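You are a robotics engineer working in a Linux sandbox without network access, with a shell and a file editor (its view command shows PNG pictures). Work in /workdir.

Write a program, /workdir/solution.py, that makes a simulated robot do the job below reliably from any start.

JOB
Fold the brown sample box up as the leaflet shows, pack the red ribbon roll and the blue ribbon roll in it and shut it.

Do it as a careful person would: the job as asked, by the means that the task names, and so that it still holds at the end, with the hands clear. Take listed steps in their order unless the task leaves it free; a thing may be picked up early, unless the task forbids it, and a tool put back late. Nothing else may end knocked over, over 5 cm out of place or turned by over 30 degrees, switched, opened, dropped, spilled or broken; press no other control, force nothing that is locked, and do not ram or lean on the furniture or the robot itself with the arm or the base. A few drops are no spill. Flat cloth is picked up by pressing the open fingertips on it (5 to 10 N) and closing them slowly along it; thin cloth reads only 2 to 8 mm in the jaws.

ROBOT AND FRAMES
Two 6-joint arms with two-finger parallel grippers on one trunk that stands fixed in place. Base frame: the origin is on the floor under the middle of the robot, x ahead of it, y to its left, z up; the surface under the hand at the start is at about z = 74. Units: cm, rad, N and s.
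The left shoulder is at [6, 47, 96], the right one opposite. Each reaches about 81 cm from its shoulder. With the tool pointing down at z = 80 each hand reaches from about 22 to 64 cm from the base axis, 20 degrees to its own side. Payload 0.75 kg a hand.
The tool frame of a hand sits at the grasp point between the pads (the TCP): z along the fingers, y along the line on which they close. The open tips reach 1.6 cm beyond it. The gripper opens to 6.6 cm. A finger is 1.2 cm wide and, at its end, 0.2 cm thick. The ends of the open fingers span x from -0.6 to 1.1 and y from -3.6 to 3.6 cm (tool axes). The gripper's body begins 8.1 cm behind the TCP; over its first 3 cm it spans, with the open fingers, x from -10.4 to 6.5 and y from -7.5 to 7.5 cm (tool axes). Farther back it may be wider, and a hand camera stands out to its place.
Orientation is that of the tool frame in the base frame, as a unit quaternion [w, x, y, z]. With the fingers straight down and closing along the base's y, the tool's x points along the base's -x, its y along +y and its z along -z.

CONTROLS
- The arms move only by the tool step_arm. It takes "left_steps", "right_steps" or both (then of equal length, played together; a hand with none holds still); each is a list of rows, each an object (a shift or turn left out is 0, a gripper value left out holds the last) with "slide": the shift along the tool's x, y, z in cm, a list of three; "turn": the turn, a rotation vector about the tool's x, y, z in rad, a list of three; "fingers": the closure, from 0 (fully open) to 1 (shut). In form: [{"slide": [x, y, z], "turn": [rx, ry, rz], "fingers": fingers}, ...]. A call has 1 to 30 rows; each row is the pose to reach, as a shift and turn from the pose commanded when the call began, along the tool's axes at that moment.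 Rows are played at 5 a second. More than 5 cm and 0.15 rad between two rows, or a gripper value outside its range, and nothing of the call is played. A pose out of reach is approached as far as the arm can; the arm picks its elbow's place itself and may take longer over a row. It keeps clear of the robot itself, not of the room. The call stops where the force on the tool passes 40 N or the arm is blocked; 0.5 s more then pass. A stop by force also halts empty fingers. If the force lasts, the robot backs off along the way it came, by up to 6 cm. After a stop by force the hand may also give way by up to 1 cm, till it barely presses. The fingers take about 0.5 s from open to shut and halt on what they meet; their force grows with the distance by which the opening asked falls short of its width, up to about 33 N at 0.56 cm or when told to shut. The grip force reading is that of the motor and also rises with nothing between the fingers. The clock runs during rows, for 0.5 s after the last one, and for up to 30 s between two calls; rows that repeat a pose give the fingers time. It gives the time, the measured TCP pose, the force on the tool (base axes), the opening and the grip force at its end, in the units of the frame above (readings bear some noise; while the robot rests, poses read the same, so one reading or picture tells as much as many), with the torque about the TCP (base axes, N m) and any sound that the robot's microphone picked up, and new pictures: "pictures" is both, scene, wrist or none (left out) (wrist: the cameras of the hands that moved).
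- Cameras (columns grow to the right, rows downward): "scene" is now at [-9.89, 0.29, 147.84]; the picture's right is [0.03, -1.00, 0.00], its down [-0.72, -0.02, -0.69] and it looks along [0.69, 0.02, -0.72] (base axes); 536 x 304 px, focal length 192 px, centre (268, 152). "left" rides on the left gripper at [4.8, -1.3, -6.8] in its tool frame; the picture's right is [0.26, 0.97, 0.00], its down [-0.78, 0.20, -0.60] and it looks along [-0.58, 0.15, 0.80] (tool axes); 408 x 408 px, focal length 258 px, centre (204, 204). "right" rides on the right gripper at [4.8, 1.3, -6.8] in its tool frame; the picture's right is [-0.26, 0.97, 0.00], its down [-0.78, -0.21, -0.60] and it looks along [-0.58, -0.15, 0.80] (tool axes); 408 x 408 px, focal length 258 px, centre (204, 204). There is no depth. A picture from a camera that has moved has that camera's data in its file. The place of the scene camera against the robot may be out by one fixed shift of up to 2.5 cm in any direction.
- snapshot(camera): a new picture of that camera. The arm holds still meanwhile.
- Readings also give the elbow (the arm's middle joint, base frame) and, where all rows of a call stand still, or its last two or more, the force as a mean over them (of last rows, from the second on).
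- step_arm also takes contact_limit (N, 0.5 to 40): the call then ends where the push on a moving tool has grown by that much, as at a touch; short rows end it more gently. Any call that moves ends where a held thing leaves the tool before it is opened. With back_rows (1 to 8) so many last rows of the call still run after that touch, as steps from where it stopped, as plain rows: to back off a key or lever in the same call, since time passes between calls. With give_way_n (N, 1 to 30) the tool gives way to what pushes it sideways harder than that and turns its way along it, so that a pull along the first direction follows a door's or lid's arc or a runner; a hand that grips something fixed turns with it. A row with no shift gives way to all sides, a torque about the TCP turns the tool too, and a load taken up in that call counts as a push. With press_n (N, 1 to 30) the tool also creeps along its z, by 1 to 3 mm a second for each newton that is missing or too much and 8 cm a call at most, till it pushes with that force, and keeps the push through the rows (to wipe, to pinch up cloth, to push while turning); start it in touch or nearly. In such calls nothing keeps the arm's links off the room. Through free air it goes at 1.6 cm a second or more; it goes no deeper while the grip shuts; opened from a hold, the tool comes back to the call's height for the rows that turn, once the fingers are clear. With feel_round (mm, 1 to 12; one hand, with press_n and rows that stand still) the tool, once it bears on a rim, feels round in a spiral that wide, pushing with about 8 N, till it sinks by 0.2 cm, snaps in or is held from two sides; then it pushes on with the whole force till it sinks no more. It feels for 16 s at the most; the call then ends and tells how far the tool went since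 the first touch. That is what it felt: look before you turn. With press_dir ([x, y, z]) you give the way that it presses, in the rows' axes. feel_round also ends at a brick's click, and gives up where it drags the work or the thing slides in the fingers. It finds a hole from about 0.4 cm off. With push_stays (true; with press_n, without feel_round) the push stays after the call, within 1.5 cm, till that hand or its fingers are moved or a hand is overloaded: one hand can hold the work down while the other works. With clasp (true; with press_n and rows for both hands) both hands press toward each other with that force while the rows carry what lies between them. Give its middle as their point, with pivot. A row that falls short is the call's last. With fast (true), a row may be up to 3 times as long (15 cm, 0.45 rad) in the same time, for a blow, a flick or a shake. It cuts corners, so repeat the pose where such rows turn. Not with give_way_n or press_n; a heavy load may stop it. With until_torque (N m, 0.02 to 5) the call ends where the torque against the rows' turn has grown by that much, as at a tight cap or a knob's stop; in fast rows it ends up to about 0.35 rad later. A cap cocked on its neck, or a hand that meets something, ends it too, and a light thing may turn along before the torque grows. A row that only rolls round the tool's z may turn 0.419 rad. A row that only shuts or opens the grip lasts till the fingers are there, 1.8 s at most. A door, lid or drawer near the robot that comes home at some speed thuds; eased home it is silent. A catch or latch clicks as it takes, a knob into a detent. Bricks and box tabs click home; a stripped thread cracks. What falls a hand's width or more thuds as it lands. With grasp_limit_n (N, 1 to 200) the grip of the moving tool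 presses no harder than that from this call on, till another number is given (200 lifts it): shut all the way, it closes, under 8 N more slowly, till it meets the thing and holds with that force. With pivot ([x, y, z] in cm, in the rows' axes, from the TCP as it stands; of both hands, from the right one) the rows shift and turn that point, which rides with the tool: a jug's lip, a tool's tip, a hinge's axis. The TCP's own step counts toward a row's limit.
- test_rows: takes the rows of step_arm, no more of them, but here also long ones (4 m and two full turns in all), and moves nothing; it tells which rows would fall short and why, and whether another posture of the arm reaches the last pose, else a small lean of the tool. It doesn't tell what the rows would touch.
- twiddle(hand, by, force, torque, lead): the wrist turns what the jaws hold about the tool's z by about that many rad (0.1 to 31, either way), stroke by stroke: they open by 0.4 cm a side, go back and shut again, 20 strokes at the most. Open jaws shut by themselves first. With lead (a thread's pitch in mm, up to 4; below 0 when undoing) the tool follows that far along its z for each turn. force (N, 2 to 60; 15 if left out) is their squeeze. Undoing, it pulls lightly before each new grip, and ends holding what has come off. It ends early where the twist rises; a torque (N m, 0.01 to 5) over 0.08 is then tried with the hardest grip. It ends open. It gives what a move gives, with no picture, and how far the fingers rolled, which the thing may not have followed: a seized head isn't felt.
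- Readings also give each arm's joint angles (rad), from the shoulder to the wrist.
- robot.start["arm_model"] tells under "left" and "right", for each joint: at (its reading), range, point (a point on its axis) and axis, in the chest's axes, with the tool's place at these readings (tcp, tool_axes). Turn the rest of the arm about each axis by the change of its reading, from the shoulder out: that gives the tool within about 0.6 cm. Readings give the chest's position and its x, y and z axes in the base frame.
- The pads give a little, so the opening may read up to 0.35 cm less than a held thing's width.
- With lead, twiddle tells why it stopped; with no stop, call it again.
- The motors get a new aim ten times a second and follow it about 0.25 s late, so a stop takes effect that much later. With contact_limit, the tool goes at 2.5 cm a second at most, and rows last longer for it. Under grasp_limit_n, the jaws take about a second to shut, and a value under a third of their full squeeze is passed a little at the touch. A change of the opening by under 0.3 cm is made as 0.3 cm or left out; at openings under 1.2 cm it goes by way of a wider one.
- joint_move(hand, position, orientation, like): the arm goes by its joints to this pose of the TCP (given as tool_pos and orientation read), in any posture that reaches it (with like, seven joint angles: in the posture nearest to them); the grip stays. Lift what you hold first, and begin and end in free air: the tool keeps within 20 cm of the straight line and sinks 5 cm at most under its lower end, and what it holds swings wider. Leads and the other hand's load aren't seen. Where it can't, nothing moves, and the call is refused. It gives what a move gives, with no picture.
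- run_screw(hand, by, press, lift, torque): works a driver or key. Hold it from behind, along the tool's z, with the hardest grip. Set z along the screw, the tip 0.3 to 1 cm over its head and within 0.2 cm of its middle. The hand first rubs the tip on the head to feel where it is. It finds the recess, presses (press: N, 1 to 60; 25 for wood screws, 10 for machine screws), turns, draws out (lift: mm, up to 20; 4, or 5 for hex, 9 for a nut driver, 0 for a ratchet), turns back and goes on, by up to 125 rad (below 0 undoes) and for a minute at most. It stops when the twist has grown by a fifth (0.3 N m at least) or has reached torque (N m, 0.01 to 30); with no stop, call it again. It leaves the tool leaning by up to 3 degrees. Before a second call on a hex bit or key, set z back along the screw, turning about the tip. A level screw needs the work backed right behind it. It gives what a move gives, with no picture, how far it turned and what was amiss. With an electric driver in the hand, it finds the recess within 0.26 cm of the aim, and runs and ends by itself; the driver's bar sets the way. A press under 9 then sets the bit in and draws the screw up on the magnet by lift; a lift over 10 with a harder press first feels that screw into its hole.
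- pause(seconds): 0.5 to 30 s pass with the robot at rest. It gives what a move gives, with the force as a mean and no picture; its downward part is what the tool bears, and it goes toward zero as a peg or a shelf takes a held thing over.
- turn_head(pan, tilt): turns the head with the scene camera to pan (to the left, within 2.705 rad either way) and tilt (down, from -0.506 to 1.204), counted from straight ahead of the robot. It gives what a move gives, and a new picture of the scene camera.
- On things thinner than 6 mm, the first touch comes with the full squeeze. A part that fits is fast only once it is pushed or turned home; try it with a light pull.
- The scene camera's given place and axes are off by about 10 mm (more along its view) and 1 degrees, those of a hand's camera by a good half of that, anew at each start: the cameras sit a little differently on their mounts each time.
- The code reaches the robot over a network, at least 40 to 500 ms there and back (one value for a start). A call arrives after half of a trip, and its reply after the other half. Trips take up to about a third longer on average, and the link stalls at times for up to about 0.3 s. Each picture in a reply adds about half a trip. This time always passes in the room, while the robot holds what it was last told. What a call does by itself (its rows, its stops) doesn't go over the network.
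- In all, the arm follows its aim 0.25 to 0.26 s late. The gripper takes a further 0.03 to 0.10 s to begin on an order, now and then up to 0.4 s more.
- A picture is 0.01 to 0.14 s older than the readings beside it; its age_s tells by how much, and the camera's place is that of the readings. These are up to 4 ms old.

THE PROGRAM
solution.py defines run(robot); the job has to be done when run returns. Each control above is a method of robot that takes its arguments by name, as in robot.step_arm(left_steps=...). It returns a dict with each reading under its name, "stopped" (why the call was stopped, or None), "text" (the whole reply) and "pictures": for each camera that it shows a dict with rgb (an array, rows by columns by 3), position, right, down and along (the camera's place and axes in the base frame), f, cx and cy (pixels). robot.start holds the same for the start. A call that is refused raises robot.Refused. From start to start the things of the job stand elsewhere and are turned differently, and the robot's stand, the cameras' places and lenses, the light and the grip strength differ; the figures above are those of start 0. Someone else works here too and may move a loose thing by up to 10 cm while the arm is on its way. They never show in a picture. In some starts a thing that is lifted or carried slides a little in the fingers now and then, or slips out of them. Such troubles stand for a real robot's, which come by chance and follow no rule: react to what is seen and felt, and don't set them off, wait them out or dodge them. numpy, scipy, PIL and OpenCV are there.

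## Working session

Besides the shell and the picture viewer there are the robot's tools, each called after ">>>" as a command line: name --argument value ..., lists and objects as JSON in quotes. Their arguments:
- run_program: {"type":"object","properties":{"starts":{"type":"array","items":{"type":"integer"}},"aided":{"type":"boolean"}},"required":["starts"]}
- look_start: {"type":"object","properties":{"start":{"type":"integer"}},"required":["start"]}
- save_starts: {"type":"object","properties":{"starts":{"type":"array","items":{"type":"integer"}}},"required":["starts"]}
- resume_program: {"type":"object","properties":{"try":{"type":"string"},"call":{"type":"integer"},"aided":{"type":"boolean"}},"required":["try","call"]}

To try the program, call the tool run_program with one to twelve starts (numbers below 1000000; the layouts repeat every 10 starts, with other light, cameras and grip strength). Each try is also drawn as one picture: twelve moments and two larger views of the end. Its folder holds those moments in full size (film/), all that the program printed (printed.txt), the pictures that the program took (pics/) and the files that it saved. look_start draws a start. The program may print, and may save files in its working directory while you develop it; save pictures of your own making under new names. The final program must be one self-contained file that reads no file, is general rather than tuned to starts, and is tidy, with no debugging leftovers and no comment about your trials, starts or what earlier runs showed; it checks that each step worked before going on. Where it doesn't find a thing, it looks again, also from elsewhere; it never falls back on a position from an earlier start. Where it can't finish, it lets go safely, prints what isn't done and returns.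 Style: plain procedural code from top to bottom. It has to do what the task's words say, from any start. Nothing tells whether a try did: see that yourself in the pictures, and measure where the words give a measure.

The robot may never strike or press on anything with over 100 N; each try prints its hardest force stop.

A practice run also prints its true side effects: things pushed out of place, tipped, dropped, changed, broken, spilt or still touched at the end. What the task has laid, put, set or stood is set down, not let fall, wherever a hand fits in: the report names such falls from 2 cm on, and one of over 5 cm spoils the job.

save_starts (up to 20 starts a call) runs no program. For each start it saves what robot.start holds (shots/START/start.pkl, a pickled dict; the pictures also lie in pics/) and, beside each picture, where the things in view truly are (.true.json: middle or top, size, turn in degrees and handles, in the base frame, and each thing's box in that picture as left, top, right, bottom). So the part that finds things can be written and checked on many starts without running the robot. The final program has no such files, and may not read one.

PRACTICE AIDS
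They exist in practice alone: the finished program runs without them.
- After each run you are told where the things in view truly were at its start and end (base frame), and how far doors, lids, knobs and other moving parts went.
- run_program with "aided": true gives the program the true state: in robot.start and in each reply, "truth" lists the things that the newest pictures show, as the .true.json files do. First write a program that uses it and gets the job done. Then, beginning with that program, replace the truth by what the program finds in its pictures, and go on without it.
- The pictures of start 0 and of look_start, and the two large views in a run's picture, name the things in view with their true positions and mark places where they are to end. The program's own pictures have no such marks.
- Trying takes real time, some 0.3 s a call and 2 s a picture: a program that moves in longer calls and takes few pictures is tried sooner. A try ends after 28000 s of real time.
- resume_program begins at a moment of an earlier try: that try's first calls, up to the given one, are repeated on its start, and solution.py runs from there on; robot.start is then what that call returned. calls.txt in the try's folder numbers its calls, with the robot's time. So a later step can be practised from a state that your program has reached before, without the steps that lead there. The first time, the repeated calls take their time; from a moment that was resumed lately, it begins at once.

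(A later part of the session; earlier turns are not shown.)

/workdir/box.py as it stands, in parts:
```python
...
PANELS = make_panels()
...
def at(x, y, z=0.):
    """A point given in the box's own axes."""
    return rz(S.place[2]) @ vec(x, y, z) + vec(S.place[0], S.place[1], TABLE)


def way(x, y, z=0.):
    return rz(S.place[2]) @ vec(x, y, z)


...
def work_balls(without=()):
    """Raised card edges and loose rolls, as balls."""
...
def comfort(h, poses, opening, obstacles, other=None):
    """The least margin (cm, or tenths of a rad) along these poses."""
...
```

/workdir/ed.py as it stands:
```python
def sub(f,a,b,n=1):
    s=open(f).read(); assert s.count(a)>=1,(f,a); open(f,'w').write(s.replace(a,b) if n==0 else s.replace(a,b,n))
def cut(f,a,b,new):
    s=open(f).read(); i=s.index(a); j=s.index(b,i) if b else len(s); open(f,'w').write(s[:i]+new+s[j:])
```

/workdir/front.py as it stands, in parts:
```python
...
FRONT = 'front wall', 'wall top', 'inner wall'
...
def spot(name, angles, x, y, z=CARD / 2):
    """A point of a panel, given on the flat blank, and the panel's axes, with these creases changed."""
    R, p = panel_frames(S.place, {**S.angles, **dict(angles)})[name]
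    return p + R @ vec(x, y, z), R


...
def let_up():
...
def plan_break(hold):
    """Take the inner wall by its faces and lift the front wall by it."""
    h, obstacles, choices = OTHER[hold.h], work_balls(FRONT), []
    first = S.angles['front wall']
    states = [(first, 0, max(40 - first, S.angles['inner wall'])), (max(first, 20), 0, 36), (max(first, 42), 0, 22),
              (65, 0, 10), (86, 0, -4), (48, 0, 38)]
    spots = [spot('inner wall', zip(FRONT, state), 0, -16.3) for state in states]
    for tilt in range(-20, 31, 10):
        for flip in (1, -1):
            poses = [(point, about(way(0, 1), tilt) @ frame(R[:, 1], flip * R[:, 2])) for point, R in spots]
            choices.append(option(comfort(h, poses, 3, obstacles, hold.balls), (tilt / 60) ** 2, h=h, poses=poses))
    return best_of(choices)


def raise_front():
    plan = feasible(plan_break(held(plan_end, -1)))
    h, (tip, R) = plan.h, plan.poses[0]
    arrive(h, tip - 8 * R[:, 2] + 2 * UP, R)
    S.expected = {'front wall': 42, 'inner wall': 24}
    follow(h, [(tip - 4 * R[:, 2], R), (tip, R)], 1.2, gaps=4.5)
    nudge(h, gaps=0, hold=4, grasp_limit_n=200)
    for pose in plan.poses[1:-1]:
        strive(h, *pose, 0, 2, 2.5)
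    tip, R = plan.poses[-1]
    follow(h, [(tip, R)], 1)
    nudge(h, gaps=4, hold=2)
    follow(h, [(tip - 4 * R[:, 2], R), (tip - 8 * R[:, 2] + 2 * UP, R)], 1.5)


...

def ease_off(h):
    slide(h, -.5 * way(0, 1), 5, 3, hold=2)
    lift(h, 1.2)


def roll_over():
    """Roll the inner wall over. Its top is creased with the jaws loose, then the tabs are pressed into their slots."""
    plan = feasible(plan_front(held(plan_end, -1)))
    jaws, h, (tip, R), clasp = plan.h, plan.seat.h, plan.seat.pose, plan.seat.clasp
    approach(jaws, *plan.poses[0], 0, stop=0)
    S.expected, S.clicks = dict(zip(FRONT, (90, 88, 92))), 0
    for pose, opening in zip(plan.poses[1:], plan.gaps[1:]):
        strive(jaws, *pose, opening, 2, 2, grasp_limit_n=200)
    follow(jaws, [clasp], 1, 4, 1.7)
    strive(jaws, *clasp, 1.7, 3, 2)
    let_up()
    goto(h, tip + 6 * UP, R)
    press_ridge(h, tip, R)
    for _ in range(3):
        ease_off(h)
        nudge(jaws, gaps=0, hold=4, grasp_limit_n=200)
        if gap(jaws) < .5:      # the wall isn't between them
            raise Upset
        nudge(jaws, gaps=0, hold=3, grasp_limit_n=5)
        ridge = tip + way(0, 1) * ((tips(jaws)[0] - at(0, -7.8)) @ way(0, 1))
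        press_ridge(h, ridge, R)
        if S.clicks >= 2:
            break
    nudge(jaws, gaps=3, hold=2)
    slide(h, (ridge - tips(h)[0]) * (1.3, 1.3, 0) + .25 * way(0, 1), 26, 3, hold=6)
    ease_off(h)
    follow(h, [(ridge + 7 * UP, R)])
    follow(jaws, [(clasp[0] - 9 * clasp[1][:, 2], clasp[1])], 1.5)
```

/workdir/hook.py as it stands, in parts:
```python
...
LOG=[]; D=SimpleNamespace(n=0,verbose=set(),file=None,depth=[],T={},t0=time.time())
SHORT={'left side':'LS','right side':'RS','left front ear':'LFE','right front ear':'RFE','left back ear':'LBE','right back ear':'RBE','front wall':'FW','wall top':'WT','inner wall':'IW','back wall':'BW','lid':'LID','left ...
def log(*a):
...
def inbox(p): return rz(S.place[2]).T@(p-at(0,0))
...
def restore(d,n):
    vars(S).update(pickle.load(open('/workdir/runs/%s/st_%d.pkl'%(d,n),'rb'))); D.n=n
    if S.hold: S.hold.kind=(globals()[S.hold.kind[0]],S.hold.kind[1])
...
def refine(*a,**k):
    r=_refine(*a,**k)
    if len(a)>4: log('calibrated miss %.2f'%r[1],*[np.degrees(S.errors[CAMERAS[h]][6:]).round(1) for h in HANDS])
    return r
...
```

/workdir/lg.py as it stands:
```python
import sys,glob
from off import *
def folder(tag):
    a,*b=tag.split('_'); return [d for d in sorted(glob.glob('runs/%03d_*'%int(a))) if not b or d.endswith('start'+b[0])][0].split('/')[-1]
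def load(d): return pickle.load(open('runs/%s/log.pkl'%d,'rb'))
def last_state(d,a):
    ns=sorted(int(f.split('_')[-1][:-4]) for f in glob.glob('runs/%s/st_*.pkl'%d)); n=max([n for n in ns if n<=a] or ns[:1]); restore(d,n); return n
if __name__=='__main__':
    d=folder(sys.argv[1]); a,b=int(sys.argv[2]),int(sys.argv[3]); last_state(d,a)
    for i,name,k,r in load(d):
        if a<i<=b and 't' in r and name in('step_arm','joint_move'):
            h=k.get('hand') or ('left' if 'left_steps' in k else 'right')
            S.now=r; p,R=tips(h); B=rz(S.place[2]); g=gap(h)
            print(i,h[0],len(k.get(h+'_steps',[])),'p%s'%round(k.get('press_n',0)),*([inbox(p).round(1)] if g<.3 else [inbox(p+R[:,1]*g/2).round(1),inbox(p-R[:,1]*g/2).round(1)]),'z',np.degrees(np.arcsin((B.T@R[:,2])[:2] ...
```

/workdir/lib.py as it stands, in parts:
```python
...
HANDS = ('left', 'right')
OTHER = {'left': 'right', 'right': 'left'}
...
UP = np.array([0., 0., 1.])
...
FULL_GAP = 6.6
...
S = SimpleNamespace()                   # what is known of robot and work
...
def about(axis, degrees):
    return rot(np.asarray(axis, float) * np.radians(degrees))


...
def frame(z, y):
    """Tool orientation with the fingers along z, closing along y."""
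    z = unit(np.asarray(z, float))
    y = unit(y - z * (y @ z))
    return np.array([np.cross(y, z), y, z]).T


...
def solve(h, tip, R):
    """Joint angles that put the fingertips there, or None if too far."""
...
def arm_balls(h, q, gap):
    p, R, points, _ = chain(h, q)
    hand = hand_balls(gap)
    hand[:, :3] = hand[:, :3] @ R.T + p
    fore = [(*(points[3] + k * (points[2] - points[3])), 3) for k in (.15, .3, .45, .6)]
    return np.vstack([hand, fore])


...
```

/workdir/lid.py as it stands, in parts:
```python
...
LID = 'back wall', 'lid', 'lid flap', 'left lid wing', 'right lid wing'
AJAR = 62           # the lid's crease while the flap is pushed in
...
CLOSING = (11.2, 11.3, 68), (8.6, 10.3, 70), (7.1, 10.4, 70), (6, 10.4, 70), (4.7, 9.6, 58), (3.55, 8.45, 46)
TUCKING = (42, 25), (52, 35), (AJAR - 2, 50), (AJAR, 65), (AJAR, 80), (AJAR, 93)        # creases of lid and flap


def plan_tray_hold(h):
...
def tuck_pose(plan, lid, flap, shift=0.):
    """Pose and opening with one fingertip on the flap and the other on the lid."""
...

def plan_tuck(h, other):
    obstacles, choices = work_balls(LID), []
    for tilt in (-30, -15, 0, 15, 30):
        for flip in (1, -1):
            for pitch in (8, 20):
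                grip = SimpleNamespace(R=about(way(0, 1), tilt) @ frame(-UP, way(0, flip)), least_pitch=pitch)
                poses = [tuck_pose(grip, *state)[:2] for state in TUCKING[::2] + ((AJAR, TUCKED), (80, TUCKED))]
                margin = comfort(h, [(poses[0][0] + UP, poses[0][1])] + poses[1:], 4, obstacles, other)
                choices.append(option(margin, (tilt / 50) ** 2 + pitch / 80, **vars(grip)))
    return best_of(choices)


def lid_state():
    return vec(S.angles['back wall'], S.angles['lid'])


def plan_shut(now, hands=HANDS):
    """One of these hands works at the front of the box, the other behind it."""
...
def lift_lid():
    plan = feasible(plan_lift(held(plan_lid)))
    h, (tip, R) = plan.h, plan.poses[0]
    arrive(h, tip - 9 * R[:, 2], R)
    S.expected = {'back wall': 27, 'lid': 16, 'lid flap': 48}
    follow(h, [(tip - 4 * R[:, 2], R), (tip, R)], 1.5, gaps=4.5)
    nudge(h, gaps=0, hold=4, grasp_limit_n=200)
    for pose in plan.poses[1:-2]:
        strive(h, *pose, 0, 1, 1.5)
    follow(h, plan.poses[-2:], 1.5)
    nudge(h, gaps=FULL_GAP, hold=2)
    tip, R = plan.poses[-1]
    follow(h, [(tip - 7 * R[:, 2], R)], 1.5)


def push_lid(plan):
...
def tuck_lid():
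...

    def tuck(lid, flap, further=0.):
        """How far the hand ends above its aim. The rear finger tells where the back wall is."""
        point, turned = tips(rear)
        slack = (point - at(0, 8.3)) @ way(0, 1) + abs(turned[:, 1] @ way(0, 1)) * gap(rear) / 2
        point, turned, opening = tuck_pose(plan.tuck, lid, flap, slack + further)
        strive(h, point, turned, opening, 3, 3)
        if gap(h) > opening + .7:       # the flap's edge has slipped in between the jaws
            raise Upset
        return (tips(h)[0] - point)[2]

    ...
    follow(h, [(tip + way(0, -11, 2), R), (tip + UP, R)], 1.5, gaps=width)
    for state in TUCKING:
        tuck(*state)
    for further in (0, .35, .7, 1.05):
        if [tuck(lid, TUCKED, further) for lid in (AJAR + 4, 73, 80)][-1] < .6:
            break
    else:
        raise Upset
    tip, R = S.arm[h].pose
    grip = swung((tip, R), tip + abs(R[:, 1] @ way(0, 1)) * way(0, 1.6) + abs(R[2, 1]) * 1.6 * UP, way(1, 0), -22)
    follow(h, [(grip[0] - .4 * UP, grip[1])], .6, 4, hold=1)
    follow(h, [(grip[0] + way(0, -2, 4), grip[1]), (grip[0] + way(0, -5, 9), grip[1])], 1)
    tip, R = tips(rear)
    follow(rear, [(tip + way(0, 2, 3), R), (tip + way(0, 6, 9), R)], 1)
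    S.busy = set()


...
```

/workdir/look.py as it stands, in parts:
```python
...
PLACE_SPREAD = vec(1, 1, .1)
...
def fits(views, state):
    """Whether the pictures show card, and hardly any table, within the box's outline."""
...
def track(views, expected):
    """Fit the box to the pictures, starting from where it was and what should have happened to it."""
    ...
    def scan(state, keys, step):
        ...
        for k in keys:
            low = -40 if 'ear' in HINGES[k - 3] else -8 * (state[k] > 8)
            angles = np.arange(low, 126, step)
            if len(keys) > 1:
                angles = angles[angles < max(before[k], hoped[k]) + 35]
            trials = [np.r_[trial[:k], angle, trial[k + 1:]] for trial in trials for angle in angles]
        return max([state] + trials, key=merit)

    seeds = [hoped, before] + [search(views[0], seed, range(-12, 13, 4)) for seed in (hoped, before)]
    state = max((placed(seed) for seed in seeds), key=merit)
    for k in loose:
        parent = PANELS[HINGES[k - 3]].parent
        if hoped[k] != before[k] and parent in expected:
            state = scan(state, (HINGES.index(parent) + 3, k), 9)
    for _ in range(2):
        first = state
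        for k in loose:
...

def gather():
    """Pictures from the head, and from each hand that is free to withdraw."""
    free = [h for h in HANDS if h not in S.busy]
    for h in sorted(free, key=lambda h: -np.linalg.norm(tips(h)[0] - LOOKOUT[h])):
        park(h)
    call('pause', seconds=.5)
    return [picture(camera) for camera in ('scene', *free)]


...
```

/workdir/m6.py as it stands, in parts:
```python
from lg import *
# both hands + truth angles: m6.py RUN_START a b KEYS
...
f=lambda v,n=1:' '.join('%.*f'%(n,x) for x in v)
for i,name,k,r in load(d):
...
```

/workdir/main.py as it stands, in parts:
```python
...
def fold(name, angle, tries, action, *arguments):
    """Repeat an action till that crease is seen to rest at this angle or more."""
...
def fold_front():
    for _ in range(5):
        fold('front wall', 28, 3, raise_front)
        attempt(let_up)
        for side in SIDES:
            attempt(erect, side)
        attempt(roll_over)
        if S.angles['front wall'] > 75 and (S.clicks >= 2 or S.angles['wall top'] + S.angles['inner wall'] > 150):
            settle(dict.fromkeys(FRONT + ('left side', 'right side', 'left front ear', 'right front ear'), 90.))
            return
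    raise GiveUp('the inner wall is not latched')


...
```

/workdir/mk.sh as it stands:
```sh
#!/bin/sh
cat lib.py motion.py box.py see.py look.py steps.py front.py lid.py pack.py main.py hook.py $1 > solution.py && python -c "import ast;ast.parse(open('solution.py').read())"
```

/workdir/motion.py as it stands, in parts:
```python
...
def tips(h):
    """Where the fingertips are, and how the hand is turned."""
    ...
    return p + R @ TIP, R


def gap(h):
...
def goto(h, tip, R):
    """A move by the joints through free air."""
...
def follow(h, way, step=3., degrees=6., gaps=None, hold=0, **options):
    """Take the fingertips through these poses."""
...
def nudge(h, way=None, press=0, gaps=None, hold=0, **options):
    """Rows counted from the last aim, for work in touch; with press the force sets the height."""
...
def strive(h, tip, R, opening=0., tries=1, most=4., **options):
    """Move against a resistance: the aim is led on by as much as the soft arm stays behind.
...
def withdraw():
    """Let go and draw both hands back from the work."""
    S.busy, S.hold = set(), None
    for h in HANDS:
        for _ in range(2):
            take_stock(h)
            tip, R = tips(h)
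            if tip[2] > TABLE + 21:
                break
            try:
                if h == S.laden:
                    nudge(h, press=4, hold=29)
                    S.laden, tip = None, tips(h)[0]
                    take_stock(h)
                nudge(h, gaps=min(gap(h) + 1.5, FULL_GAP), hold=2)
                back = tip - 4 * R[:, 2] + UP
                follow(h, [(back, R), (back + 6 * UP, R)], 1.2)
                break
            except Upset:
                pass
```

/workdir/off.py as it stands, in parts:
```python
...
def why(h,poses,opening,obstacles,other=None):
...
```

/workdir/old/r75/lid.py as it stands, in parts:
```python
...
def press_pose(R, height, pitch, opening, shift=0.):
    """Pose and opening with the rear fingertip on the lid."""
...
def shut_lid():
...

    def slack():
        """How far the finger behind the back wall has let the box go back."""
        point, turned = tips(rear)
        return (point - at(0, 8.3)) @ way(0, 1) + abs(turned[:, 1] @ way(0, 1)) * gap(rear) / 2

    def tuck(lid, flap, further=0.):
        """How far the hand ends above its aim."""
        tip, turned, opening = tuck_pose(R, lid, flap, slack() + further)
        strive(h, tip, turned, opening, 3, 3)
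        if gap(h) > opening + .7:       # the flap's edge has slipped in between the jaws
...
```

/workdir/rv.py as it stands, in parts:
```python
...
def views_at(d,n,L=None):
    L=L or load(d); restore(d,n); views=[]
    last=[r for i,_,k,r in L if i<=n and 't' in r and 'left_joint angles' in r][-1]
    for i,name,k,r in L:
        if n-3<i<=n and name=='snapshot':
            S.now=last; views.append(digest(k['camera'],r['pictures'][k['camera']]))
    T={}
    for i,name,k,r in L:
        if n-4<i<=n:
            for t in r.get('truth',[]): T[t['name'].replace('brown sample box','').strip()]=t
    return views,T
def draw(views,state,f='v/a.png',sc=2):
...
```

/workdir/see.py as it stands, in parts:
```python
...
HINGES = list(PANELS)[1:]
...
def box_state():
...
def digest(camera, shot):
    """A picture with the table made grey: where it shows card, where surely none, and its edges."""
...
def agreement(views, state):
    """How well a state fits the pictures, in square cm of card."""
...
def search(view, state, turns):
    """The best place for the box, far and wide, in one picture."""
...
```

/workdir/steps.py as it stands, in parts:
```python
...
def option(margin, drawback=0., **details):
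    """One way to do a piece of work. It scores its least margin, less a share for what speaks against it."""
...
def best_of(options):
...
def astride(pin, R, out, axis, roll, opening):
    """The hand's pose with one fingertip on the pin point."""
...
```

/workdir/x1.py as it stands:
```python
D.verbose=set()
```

```bash
cd /workdir; grep -n "PRESSING" old/r75/lid.py | head -2; cat > t2.py <<'E'
from lg import *
for tag,n in (('76_30',1160),('76_31',1110),('76_34',1112),('76_35',1062),('75_26',None)):
    d=folder(tag)
    if n is None:
        import re
        n=int(re.search(r'(\d+) shut_lid',open('runs/%s/dev.txt'%d).read())[1])
    last_state(d,n)
    plan=plan_shut(lid_state()); h=plan.h; rear=plan.close.h
    other=arm_balls(rear,solve(rear,*plan.close.poses[-1]),FULL_GAP)
    print(tag,S.place,h,'%.2f %.2f'%(plan.score,plan.tuck.score),plan.tuck.least_pitch)
    for height,pitch,op in ((7.3,25,3.3),(6.8,25,5),(5.5,25,5),(5.5,32,5.5),(5.5,18,5)):
        pose=astride(at(0,-4.9,height),plan.tuck.R,way(0,-1),way(1,0),pitch,op)
        print(' ',height,pitch,op,inbox(pose[0]).round(1),end=''); why(h,[pose],op,work_balls(LID),other)
E
python3 t2.py
```

```text
10:PRESSING = (7.6, 34, 3.2), (7.4, 18, 3.6), (7.2, 2, 4.2), (6.2, -6, 4.2), (5, -6, 4.2)          # height, pitch, opening
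101:            poses = [tuck_pose(R, 42, 25), tuck_pose(R, AJAR, 50), tuck_pose(R, 80, TUCKED), press_pose(R, *PRESSING[-1])]
76_30 [40.27 -8.51  2.98] left 1.16 1.16 20
  7.3 25 3.3 [-0.  -6.4  6.6]  q [0.9  0.73 1.35 0.24 0.58 0.63] ease 3.8 room 10.5 obst 6.5 other 6.7
  6.8 25 5 [-0.  -7.2  5.7]  q [0.89 0.73 1.38 0.26 0.55 0.6 ] ease 3.5 room 9.3 obst 5.9 other 6.6
  5.5 25 5 [-0.  -7.2  4.4]  q [0.89 0.76 1.39 0.27 0.53 0.58] ease 3.3 room 8.0 obst 4.7 other 6.7
  5.5 32 5.5 [-0.  -7.2  4. ]  q [0.85 0.75 1.47 0.6  0.42 0.27] ease 2.2 room 6.5 obst 4.3 other 7.1
  5.5 18 5 [-0.  -7.3  4.7]  q [0.92 0.78 1.29 0.06 0.67 0.76] ease 4.4 room 9.1 obst 5.1 other 6.2
76_31 [40.15 -0.7   3.15] left 1.40 1.40 8
  7.3 25 3.3 [ 0.  -6.4  6.6]  q [0.75 0.62 1.55 0.48 0.72 0.44] ease 5.2 room 10.9 obst 7.0 other 6.7
  6.8 25 5 [ 0.  -7.2  5.7]  q [0.74 0.62 1.58 0.5  0.7  0.4 ] ease 5.0 room 9.7 obst 7.0 other 6.7
  5.5 25 5 [ 0.  -7.2  4.4]  q [0.74 0.65 1.58 0.52 0.67 0.38] ease 4.7 room 8.4 obst 6.1 other 6.7
  5.5 32 5.5 [-0.  -7.2  4. ]  q [0.7  0.64 1.66 0.79 0.6  0.1 ] ease 4.0 room 6.9 obst 5.7 other 7.1
  5.5 18 5 [ 0.  -7.3  4.7]  q [0.78 0.67 1.49 0.32 0.78 0.58] ease 5.5 room 9.5 obst 6.4 other 6.2
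76_34 [40.13 -0.3   3.31] left 1.40 1.40 8
  7.3 25 3.3 [ 0.  -6.4  6.6]  q [0.78 0.57 1.64 0.44 0.61 0.63] ease 4.1 room 10.9 obst 7.0 other 6.7
  6.8 25 5 [-0.  -7.2  5.7]  q [0.77 0.57 1.68 0.47 0.59 0.59] ease 3.9 room 9.7 obst 7.0 other 6.7
  5.5 25 5 [-0.  -7.2  4.4]  q [0.77 0.6  1.68 0.49 0.56 0.56] ease 3.6 room 8.4 obst 6.1 other 6.7
  5.5 32 5.5 [ 0.  -7.2  4. ]  q [0.74 0.59 1.77 0.83 0.46 0.21] ease 2.6 room 6.9 obst 5.7 other 7.1
  5.5 18 5 [-0.  -7.3  4.7]  q [0.8  0.62 1.58 0.28 0.7  0.78] ease 5.0 room 9.5 obst 6.4 other 6.2
76_35 [39.88  0.95  3.13] left 1.40 1.40 8
  7.3 25 3.3 [-0.  -6.4  6.6]  q [0.73 0.59 1.6  0.51 0.72 0.37] ease 5.2 room 10.9 obst 7.0 other 6.7
  6.8 25 5 [-0.  -7.2  5.7]  q [0.71 0.59 1.63 0.53 0.69 0.33] ease 4.9 room 9.7 obst 7.0 other 6.7
  5.5 25 5 [-0.  -7.2  4.4]  q [0.71 0.62 1.64 0.55 0.67 0.31] ease 4.7 room 8.4 obst 6.1 other 6.7
  5.5 32 5.5 [-0.  -7.2  4. ]  q [0.67 0.62 1.71 0.82 0.61 0.02] ease 4.1 room 6.9 obst 5.7 other 7.1
  5.5 18 5 [ 0.  -7.3  4.7]  q [0.75 0.63 1.55 0.33 0.76 0.52] ease 5.6 room 9.5 obst 6.4 other 6.2
75_26 [41.99 -1.18  2.99] left 1.31 1.31 8
  7.3 25 3.3 [-0.  -6.4  6.6]  q [0.77 0.61 1.59 0.39 0.5  0.38] ease 3.0 room 10.5 obst 6.5 other 6.7
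  6.8 25 5 [-0.  -7.2  5.7]  q [0.76 0.61 1.62 0.42 0.48 0.34] ease 2.8 room 9.3 obst 5.9 other 6.6
  5.5 25 5 [-0.  -7.2  4.4]  q [0.76 0.64 1.62 0.44 0.45 0.31] ease 2.5 room 8.0 obst 4.7 other 6.7
  5.5 32 5.5 [-0.  -7.2  4. ]  q [ 0.72  0.64  1.69  0.85  0.4  -0.09] ease 2.0 room 6.5 obst 4.3 other 7.1
  5.5 18 5 [-0.  -7.3  4.7]  q [0.8  0.65 1.55 0.16 0.55 0.57] ease 3.5 room 9.1 obst 5.1 other 6.2
```

```bash
cd /workdir; cat > t3.py <<'E'
from rv import *
d=folder('76_32'); L=load(d); restore(d,1180)
n=1216; views=[]
last=[r for i,_,k,r in L if i<=n and 't' in r and 'left_joint angles' in r][-1]
for i,name,k,r in L:
    if n-3<i<=n and name=='snapshot':
        S.now=last; views.append(digest(k['camera'],r['pictures'][k['camera']]))
print(len(views),S.loose)
exp={'back wall': 87, 'lid': 82, 'lid flap': 92}
st=track(views,exp); print(st[:3],dict(zip([SHORT[h] for h in HINGES],st[3:].round(0))),fits(views,st),agreement(views,st))
tr=box_state(); 
for k,v in (('back wall',51),('lid',46),('lid flap',65)): tr[3+HINGES.index(k)]=v
tr[:2]=at(0.3,-1.9)[:2]
tr=refine(views,tr,np.r_[PLACE_SPREAD,0*tr[3:]],(.9,.5))[0]
print(tr[:3],fits(views,tr),agreement(views,tr))
draw(views,st,sc=1)
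E
python3 t3.py
```

```text
3 {'right back ear', 'lid', 'back wall', 'lid flap', 'left back ear'}
[39.51 -0.9   3.02] {'FW': np.float64(90.0), 'WT': np.float64(90.0), 'IW': np.float64(90.0), 'BW': np.float64(88.0), 'LID': np.float64(5.0), 'FL': np.float64(88.0), 'RS': np.float64(90.0), 'RFE': np.float64(90.0), 'RBE': np.float64(83.0), 'RW': np.float64(99.0), 'LS': np.float64(90.0), 'LFE': np.float64(90.0), 'LBE': np.float64(81.0), 'LW': np.float64(96.0)} False 870.636159331428
[39.92  1.52  3.  ] True 1108.1353749428845
```

View /workdir/v/a.png

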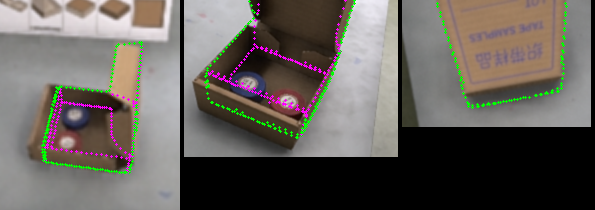

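```bash
cd /workdir; cat > t2.py <<'E'
from lg import *
import re
def pb(hold,last):
    h, obstacles, choices = OTHER[hold.h], work_balls(FRONT), []
    first = S.angles['front wall']
    states = [(first, 0, max(40 - first, S.angles['inner wall'])), (max(first, 20), 0, 36), (max(first, 42), 0, 22),
              (65, 0, 10), (86, 0, -4), *last]
    spots = [spot('inner wall', zip(FRONT, state), 0, -16.3) for state in states]
    for tilt in range(-20, 31, 10):
        for flip in (1, -1):
            poses = [(point, about(way(0, 1), tilt) @ frame(R[:, 1], flip * R[:, 2])) for point, R in spots]
            choices.append(option(comfort(h, poses, 3, obstacles, hold.balls), (tilt / 60) ** 2, h=h, poses=poses))
    return best_of(choices)
for s in range(30,40):
    d=folder('76_%d'%s)
    n=int(re.search(r'(\d+) raise_front',open('runs/%s/dev.txt'%d).read())[1]); last_state(d,n)
    print(s,S.place.round(2),S.hold.h,['%.1f/%.1f'%(p.score,p.margin) for p in (pb(S.hold,l) for l in ([(48,0,38)],[(36,5,60)],[(36,8,66)],[(42,8,66)],[(42,10,74)]))])
E
python3 t2.py; python3 m6.py 76_36 600 613 FW,WT,IW;  python3 m6.py 76_30 560 574 FW,WT,IW
```

```text
30 [40.67 -7.98  3.15] right ['1.5/1.5', '1.5/1.5', '0.7/0.8', '-0.1/-0.1', '-0.1/-0.1']
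31 [40.54  0.01  3.14] right ['1.5/1.5', '1.5/1.5', '1.5/1.5', '1.5/1.5', '0.9/0.9']
32 [40.33 -0.11  3.14] right ['1.5/1.5', '1.5/1.5', '1.5/1.5', '1.5/1.5', '0.9/0.9']
33 [40.58  0.08  3.16] right ['1.5/1.5', '1.5/1.5', '1.5/1.5', '1.5/1.5', '0.8/0.8']
34 [40.78 -1.56  3.19] right ['1.5/1.5', '1.5/1.5', '1.5/1.5', '1.5/1.5', '0.0/0.0']
35 [40.49  0.02  3.13] right ['1.5/1.5', '1.5/1.5', '1.5/1.5', '1.5/1.5', '1.4/1.4']
36 [42.31 -6.01  3.16] right ['1.5/1.5', '1.5/1.5', '1.4/1.4', '0.3/0.3', '-0.1/-0.1']
37 [40.42 -2.27  3.14] right ['1.5/1.5', '1.5/1.5', '1.5/1.5', '1.5/1.5', '0.2/0.2']
38 [40.45 -0.15  3.14] right ['1.5/1.5', '1.5/1.5', '1.5/1.5', '1.5/1.5', '0.7/0.7']
39 [40.41 -0.26  3.14] right ['1.5/1.5', '1.5/1.5', '1.5/1.5', '1.5/1.5', '1.1/1.1']
601 l p0 [0.0 -22.0 8.7] g6.6 F[5 -2 4] box[-0.1 -0.1 0.1] FW=0 WT=1 IW=19  
602 l p0 [-0.3 -16.0 1.9] g4.4 F[7 -8 9] box[-0.1 -0.1 0.1] FW=0 WT=1 IW=19  
603 l p0 [-0.2 -15.6 1.8] g0.2 F[5 -4 4] box[-0.1 -0.1 0.1] FW=-0 WT=6 IW=32  
604 l p0 [-0.1 -14.8 4.0] g0.2 F[-3 2 -8] box[0.0 -0.1 0.1] FW=17 WT=7 IW=31  
605 l p0 [-0.0 -13.8 5.7] g0.2 F[2 -1 -6] box[0.0 -0.2 0.1] FW=35 WT=5 IW=24  
606 l p0 [-0.1 -13.7 5.9] g0.2 F[-1 -0 -9] box[0.0 -0.2 0.2] FW=37 WT=5 IW=23  
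607 l p0 [0.0 -11.7 7.4] g0.2 F[8 -10 -0] box[0.0 -0.2 0.1] FW=58 WT=2 IW=17  
608 l p0 [0.0 -11.5 7.6] g0.2 F[9 -12 0] box[0.0 -0.2 0.1] FW=60 WT=1 IW=15  
609 l p0 [0.0 -9.1 8.3] g0.2 F[10 -13 2] box[0.0 -0.2 0.1] FW=83 WT=-4 IW=5  
610 l p0 [-0.0 -11.9 7.1] g0.2 F[-7 10 -1] box[0.0 -0.2 0.1] FW=50 WT=6 IW=29  
611 l p0 [0.0 -12.0 7.1] g4.0 F[4 -4 -0] box[0.0 -0.2 0.1] FW=45 WT=2 IW=19  
612 l p0 [0.1 -12.7 16.8] g4.0 F[-0 1 -4] box[0.0 -0.2 0.1] FW=39 WT=1 IW=19  
613 l p0 [8.8 -37.1 23.0] g4.0 F[-5 -0 -2] box[0.0 -0.2 0.1] FW=39 WT=1  
560 l p0 [-0.1 -16.2 2.0] g4.5 F[11 -12 14] box[0.1 -0.3 0.1] FW=0 WT=-0 IW=28  
561 l p0 [-0.4 -17.1 0.9] g0.7 F[8 -16 7] box[-0.1 -0.1 0.1] FW=0 WT=-4 IW=18  
562 l p0 [-0.5 -15.4 4.1] g0.2 F[0 -3 -6] box[-0.2 -0.1 0.1] FW=7 WT=6 IW=44  
563 l p0 [-0.5 -15.4 4.1] g0.2 F[2 -7 -1] box[-0.2 -0.1 0.1] FW=7 WT=6 IW=44  
564 l p0 [-0.5 -14.5 5.6] g0.2 F[5 -13 1] box[-0.2 -0.1 0.1] FW=20 WT=7 IW=40  
565 l p0 [-0.5 -14.2 5.9] g0.2 F[10 -20 5] box[-0.2 -0.1 0.1] FW=22 WT=7 IW=41  
566 l p0 [-0.4 -10.6 8.5] g0.5 F[9 -15 8] box[-0.2 -0.1 0.1] FW=54 WT=5 IW=34  
567 l p0 [-0.4 -10.6 8.4] g0.5 F[-5 -1 11] box[-0.2 -0.1 0.1] FW=55 WT=5 IW=34  
568 l p0 [-0.3 -8.3 9.1] g0.6 F[7 -14 12] box[-0.2 -0.1 0.1] FW=74 WT=3 IW=27  
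569 l p0 [-0.4 -8.3 9.2] g0.6 F[-6 3 12] box[-0.2 -0.1 0.1] FW=76 WT=2 IW=24  
570 l p0 [-0.4 -12.2 7.5] g0.2 F[-4 5 2] box[-0.2 -0.1 0.1] FW=42 WT=5 IW=41  
571 l p0 [-0.4 -12.2 7.4] g4.0 F[-4 6 0] box[-0.2 -0.1 0.1] FW=38 WT=1 IW=29  
572 l p0 [0.1 -12.7 16.7] g4.0 F[0 -1 -5] box[-0.2 -0.1 0.1] FW=38 WT=1 IW=29  
573 l p0 [7.4 -39.0 23.0] g4.0 F[-5 -0 -1] box[-0.2 -0.1 0.1] FW=38 WT=1  
574 l p0 [7.4 -39.0 23.1] g6.6 F[-5 -0 -2] box[-0.2 -0.1 0.1] FW=38 WT=1  
```

```bash
cd /workdir; cat > e8.py <<'E'
from ed import *
sub('front.py','''    """Take the inner wall by its faces and lift the front wall by it."""''','''    """Take the inner wall by its faces and lift the front wall by it. On the way back the inner wall is creased:
    left straight, it would shove the ears inward and land on them."""''')
sub('front.py','(86, 0, -4), (48, 0, 38)]','(86, 0, -4), (56, 0, 32), (37, 6, 62)]')
sub('front.py',"S.expected = {'front wall': 42, 'inner wall': 24}","S.expected = {'front wall': 36, 'inner wall': 33}")
sub('front.py','''    for pose in plan.poses[1:-1]:
        strive(h, *pose, 0, 2, 2.5)
    tip, R = plan.poses[-1]
    follow(h, [(tip, R)], 1)
    nudge(h, gaps=4, hold=2)
''','''    for pose in plan.poses[1:-2]:
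        strive(h, *pose, 0, 2, 2.5)
    tip, R = plan.poses[-1]
    follow(h, plan.poses[-2:], 1, hold=3)
    nudge(h, gaps=5, hold=2)
''')
sub('front.py','''        strive(jaws, *pose, opening, 2, 2, grasp_limit_n=200)
    follow(jaws, [clasp], 1, 4, 1.7)
    strive(jaws, *clasp, 1.7, 3, 2)
    let_up()
    goto(h, tip + 6 * UP, R)
''','''        if strive(jaws, *pose, opening, 2, 2, grasp_limit_n=200) > 1.2:     # it has jammed
            raise Upset
    follow(jaws, [clasp], 1, 4, 1.7)
    if strive(jaws, *clasp, 1.7, 3, 2) > 1.5:
        raise Upset
    let_up()
    goto(h, tip + 6 * UP, R)
    S.busy = {h}
''')
sub('front.py','''    ease_off(h)
    follow(h, [(ridge + 7 * UP, R)])
    follow(jaws, [(clasp[0] - 9 * clasp[1][:, 2], clasp[1])], 1.5)
''','''    follow(jaws, [(clasp[0] - 9 * clasp[1][:, 2], clasp[1])], 1.5)
    ease_off(h)
    follow(h, [(ridge + 7 * UP, R)])
    S.busy = set()
''')
sub('motion.py','''    """Let go and draw both hands back from the work."""
    S.busy, S.hold = set(), None
    for h in HANDS:
''','''    """Let go and draw both hands back from the work, last the one that holds it down."""
    hands, S.busy, S.hold = sorted(HANDS, key=S.busy.__contains__), set(), None
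    for h in hands:
''')
sub('main.py',"fold('front wall', 28, 3, raise_front)","fold('front wall', 22, 3, raise_front)")
cut('look.py','    seeds = [hoped, before] +','def gather():','''    def polished(state):
        for k in loose:
            parent = PANELS[HINGES[k - 3]].parent
            if hoped[k] != before[k] and parent in expected:
                state = scan(state, (HINGES.index(parent) + 3, k), 9)
        for _ in range(2):
            first = state
            for k in loose:
                state = scan(state, (k,), 6)
            spread = np.r_[PLACE_SPREAD, [6. * (k in loose) for k in range(3, len(state))]]
            state = refine(views, state, spread, (.7, .45, .3))[0]
            if np.abs(state - first)[3:].max() < 10:
                break
        return state

    seeds = [hoped, (hoped + before) / 2, before] if expected else [before]
    seeds += [search(views[0], seed, range(-12, 13, 4)) for seed in seeds]
    seeds = sorted(map(placed, seeds), key=merit, reverse=True)
    state = polished(seeds[0])
    return state if fits(views, state) else max([state, *map(polished, seeds[1:])], key=merit)


''')
sub('lid.py','''TUCKING = (42, 25), (52, 35), (AJAR - 2, 50), (AJAR, 65), (AJAR, 80), (AJAR, 93)        # creases of lid and flap
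''','''TUCKING = (42, 25), (52, 35), (AJAR - 2, 50), (AJAR, 65), (AJAR, 80), (AJAR, 93)        # creases of lid and flap
PRESSING = (7.6, 34, 3.2), (7.3, 25, 3.4), (7, 25, 5.2), (6.2, 25, 5.2), (5.3, 25, 5.2)     # height, pitch, opening
''')
sub('lid.py','''def plan_tuck(h, other):''','''def press_pose(plan, height, pitch, opening, shift=0.):
    """Pose and opening with one fingertip on the lid and the other outside the front wall."""
    return *astride(at(0, shift - 4.7, height), plan.R, way(0, -1), way(1, 0), pitch, opening), opening


def plan_tuck(h, other):''')
sub('lid.py','''                margin = comfort(h, [(poses[0][0] + UP, poses[0][1])] + poses[1:], 4, obstacles, other)
''','''                poses = [(poses[0][0] + UP, poses[0][1]), *poses[1:], press_pose(grip, *PRESSING[-1])[:2]]
                margin = comfort(h, poses, 4, obstacles, other)
''')
cut('lid.py','    def tuck(lid, flap, further=0.):','        strive(h, point, turned, opening, 3, 3)','''    def slack():
        """The rear finger tells how far the box has shifted."""
        point, turned = tips(rear)
        return (point - at(0, 8.3)) @ way(0, 1) + abs(turned[:, 1] @ way(0, 1)) * gap(rear) / 2

    def tuck(lid, flap, further=0.):
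        """How far the hand ends above its aim."""
        point, turned, opening = tuck_pose(plan.tuck, lid, flap, slack() + further)
''')
cut('lid.py','    tip, R = S.arm[h].pose\n    grip = swung','    tip, R = tips(rear)\n','''    for state in PRESSING:
        tip, R, width = press_pose(plan.tuck, *state, slack())
        strive(h, tip, R, width, 2, 1.5)
    follow(h, [(tip - 4 * R[:, 2], R), (tip + way(0, -4, 10), R)], 1)
''')
sub('lid.py',"{'back wall': 87, 'lid': 82, 'lid flap': 92}","{'back wall': 88, 'lid': 90, 'lid flap': 88}")
E
python3 e8.py; ./mk.sh x1.py; python3 t3.py; sed -n '/^def tuck_lid/,/^def plan_press/p' lid.py; cat mock.py | head -80
```

```text
3 {'right back ear', 'back wall', 'lid flap', 'left back ear', 'lid'}
[39.94  1.73  3.  ] {'FW': np.float64(90.0), 'WT': np.float64(90.0), 'IW': np.float64(90.0), 'BW': np.float64(44.0), 'LID': np.float64(53.0), 'FL': np.float64(54.0), 'RS': np.float64(90.0), 'RFE': np.float64(90.0), 'RBE': np.float64(85.0), 'RW': np.float64(99.0), 'LS': np.float64(90.0), 'LFE': np.float64(90.0), 'LBE': np.float64(78.0), 'LW': np.float64(96.0)} True 1099.1957095490072
[39.92  1.52  3.  ] True 1108.1353749428845
def tuck_lid():
    """One hand closes the lid most of the way and backs the box. The other pushes the flap in with one finger
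    while its second finger brings the lid down."""
    plan = arrange(plan_shut, lid_state())
    h, rear, (tip, R) = plan.h, plan.close.h, plan.pose
    arrive(h, tip + way(0, -3, 9), R)
    follow(h, [(tip + way(0, -2), R), (tip, R)], 1.5, gaps=5)
    S.busy, S.expected = {h}, {'back wall': 88, 'lid': 90, 'lid flap': 88}
    push_lid(plan.close)
    follow(h, [(tip + way(0, -3), R), (tip + way(0, -7, 4), R)], 1.5)

    def slack():
        """The rear finger tells how far the box has shifted."""
        point, turned = tips(rear)
        return (point - at(0, 8.3)) @ way(0, 1) + abs(turned[:, 1] @ way(0, 1)) * gap(rear) / 2

    def tuck(lid, flap, further=0.):
        """How far the hand ends above its aim."""
        point, turned, opening = tuck_pose(plan.tuck, lid, flap, slack() + further)
        strive(h, point, turned, opening, 3, 3)
        if gap(h) > opening + .7:       # the flap's edge has slipped in between the jaws
            raise Upset
        return (tips(h)[0] - point)[2]

    tip, R, width = tuck_pose(plan.tuck, *TUCKING[0])
    follow(h, [(tip + way(0, -11, 2), R), (tip + UP, R)], 1.5, gaps=width)
    for state in TUCKING:
        tuck(*state)
    for further in (0, .35, .7, 1.05):
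        if [tuck(lid, TUCKED, further) for lid in (AJAR + 4, 73, 80)][-1] < .6:
            break
    else:
        raise Upset
    for state in PRESSING:
        tip, R, width = press_pose(plan.tuck, *state, slack())
        strive(h, tip, R, width, 2, 1.5)
    follow(h, [(tip - 4 * R[:, 2], R), (tip + way(0, -4, 10), R)], 1)
    tip, R = tips(rear)
    follow(rear, [(tip + way(0, 2, 3), R), (tip + way(0, 6, 9), R)], 1)
    S.busy = set()


def plan_press():
from v6 import *
import v6,v1,off
G=off.__dict__
class Refused(Exception): pass
class Mock:
    Refused=Refused
    def __init__(s,st): s.start=st; s.now={k:v for k,v in st.items() if k!='pictures'}; s.sent={h:chain(h,np.delete(st[h+'_joint angles'],2))[:2] for h in HANDS}; s.worst=9
    def rep(s,dt): s.now=dict(s.now,t=s.now['t']+dt,stopped=None,text=''); return s.now
    def put(s,h,p,R):
        q=solve(h,p+R@TIP,R)
        if q is None or ease(h,q)<-.1: log('BAD POSE',D.depth,h,q); 
        if q is not None: s.now=dict(s.now); s.now[h+'_joint angles']=np.insert(q+SAG*weight_torque(h,q),2,0).tolist()
        s.sent[h]=p,R
    def joint_move(s,hand,position,orientation,like):
        s.put(hand,vec(*position),Rotation.from_quat(np.roll(orientation,-1)).as_matrix()); return s.rep(3)
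    def step_arm(s,**k):
        for h in HANDS:
            rows=k.get(h+'_steps')
            if rows:
                P=[(np.zeros(3),np.zeros(3))]+[(vec(*r['slide']),vec(*r['turn'])) for r in rows]
                for a,b in zip(P,P[1:]):
                    if np.linalg.norm(a[0]-b[0])>5 or np.linalg.norm(rotvec(rot(a[1]).T@rot(b[1])))>.15: log('BIG ROW',D.depth,[x.name for x in traceback.extract_stack()][-7:-3])
                p,R=s.sent[h]; s.put(h,p+R@P[-1][0],R@rot(P[-1][1])); g=6.6*(1-rows[-1]['fingers'])
                s.now[h+'_finger_gap']=max(g,5.45) if 'move_roll' in D.depth else max(g,4) if 'stroke' in D.depth and S.angles[CUR[0]]<25 else g
                n=len(rows)
        return s.rep(.5+.2*n)
    def snapshot(s,camera): return {}
    def pause(s,seconds): return s.rep(seconds)
def fake_look():
    for h in HANDS:
        if h not in S.busy: G['park'](h)
    S.angles.update(S.expected); S.expected={}
CUR=['x']; _st=G['stroke']
def st_(n): CUR[0]=n; _st(n)
G['stroke']=st_
_mv=G['move_roll']
def mv(c,t):
    G['find_roll']=lambda v,c:(S.rolls[c],1); _mv(c,t); S.rolls[c]=t.put[0][:2]
for s in map(int,sys.argv[1:]):
    v,st=survey_start(s); keep=dict(vars(S)); r=Mock(st); D.n=0; D.file=open('/tmp/mock%d.txt'%s,'w'); begin(r)
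    for k in ('place','rolls','footing','elbow_room'): setattr(S,k,keep[k])
    G.update(look=fake_look,box_moved=lambda:False,picture=lambda c:None,move_roll=mv); t=time.time()
    try:
        for step in STEPS[1:]: step(); log('==',step.__name__,S.place.round(1))
        print(s,'ok t%.0f calls %d cpu %.0f'%(S.now['t'],D.n,time.time()-t))
    except GiveUp as e: print(s,'GIVE UP',e)
```

```bash
cd /workdir; cat > e8.py <<'E'
from ed import *
sub('lid.py','(7.3, 25, 3.4), (7, 25, 5.2), (6.2, 25, 5.2)','(7.4, 22, 3.4), (7.4, 22, 5.2), (6.3, 25, 5.2)')
sub('lid.py','''    push_lid(plan.close)
''','''    push_lid(plan.close)
    S.busy = {rear}
''')
E
python3 e8.py; ./mk.sh x1.py; sed -i 's/s.now\[h+._joint angles.\]=np.insert(q+SAG\*weight_torque(h,q),2,0)/s.now[h+"_joint angles"]=np.insert(q+SAG*weight_torque(h,q)-DRAG*S.arm[h].lag,2,0)/' mock.py; grep -n DRAG mock.py | head -2; (timeout 550 python3 mock.py 0 > /tmp/o0.txt 2>&1 &  timeout 550 python3 mock.py 6 > /tmp/o6.txt 2>&1; wait); cat /tmp/o0.txt /tmp/o6.txt; grep -h -i "BAD\|BIG\|UPSET" /tmp/mock0.txt /tmp/mock6.txt | sort | uniq -c | head
```

```text
12:        if q is not None: s.now=dict(s.now); s.now[h+"_joint angles"]=np.insert(q+SAG*weight_torque(h,q)-DRAG*S.arm[h].lag,2,0).tolist()
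0 ok t1311 calls 726 cpu 10
6 ok t1246 calls 692 cpu 14
      1 372 UPSET in roll_over ['g:2148', 'roll_over:1618']
      1 399 UPSET in roll_over ['g:2148', 'roll_over:1618']
```

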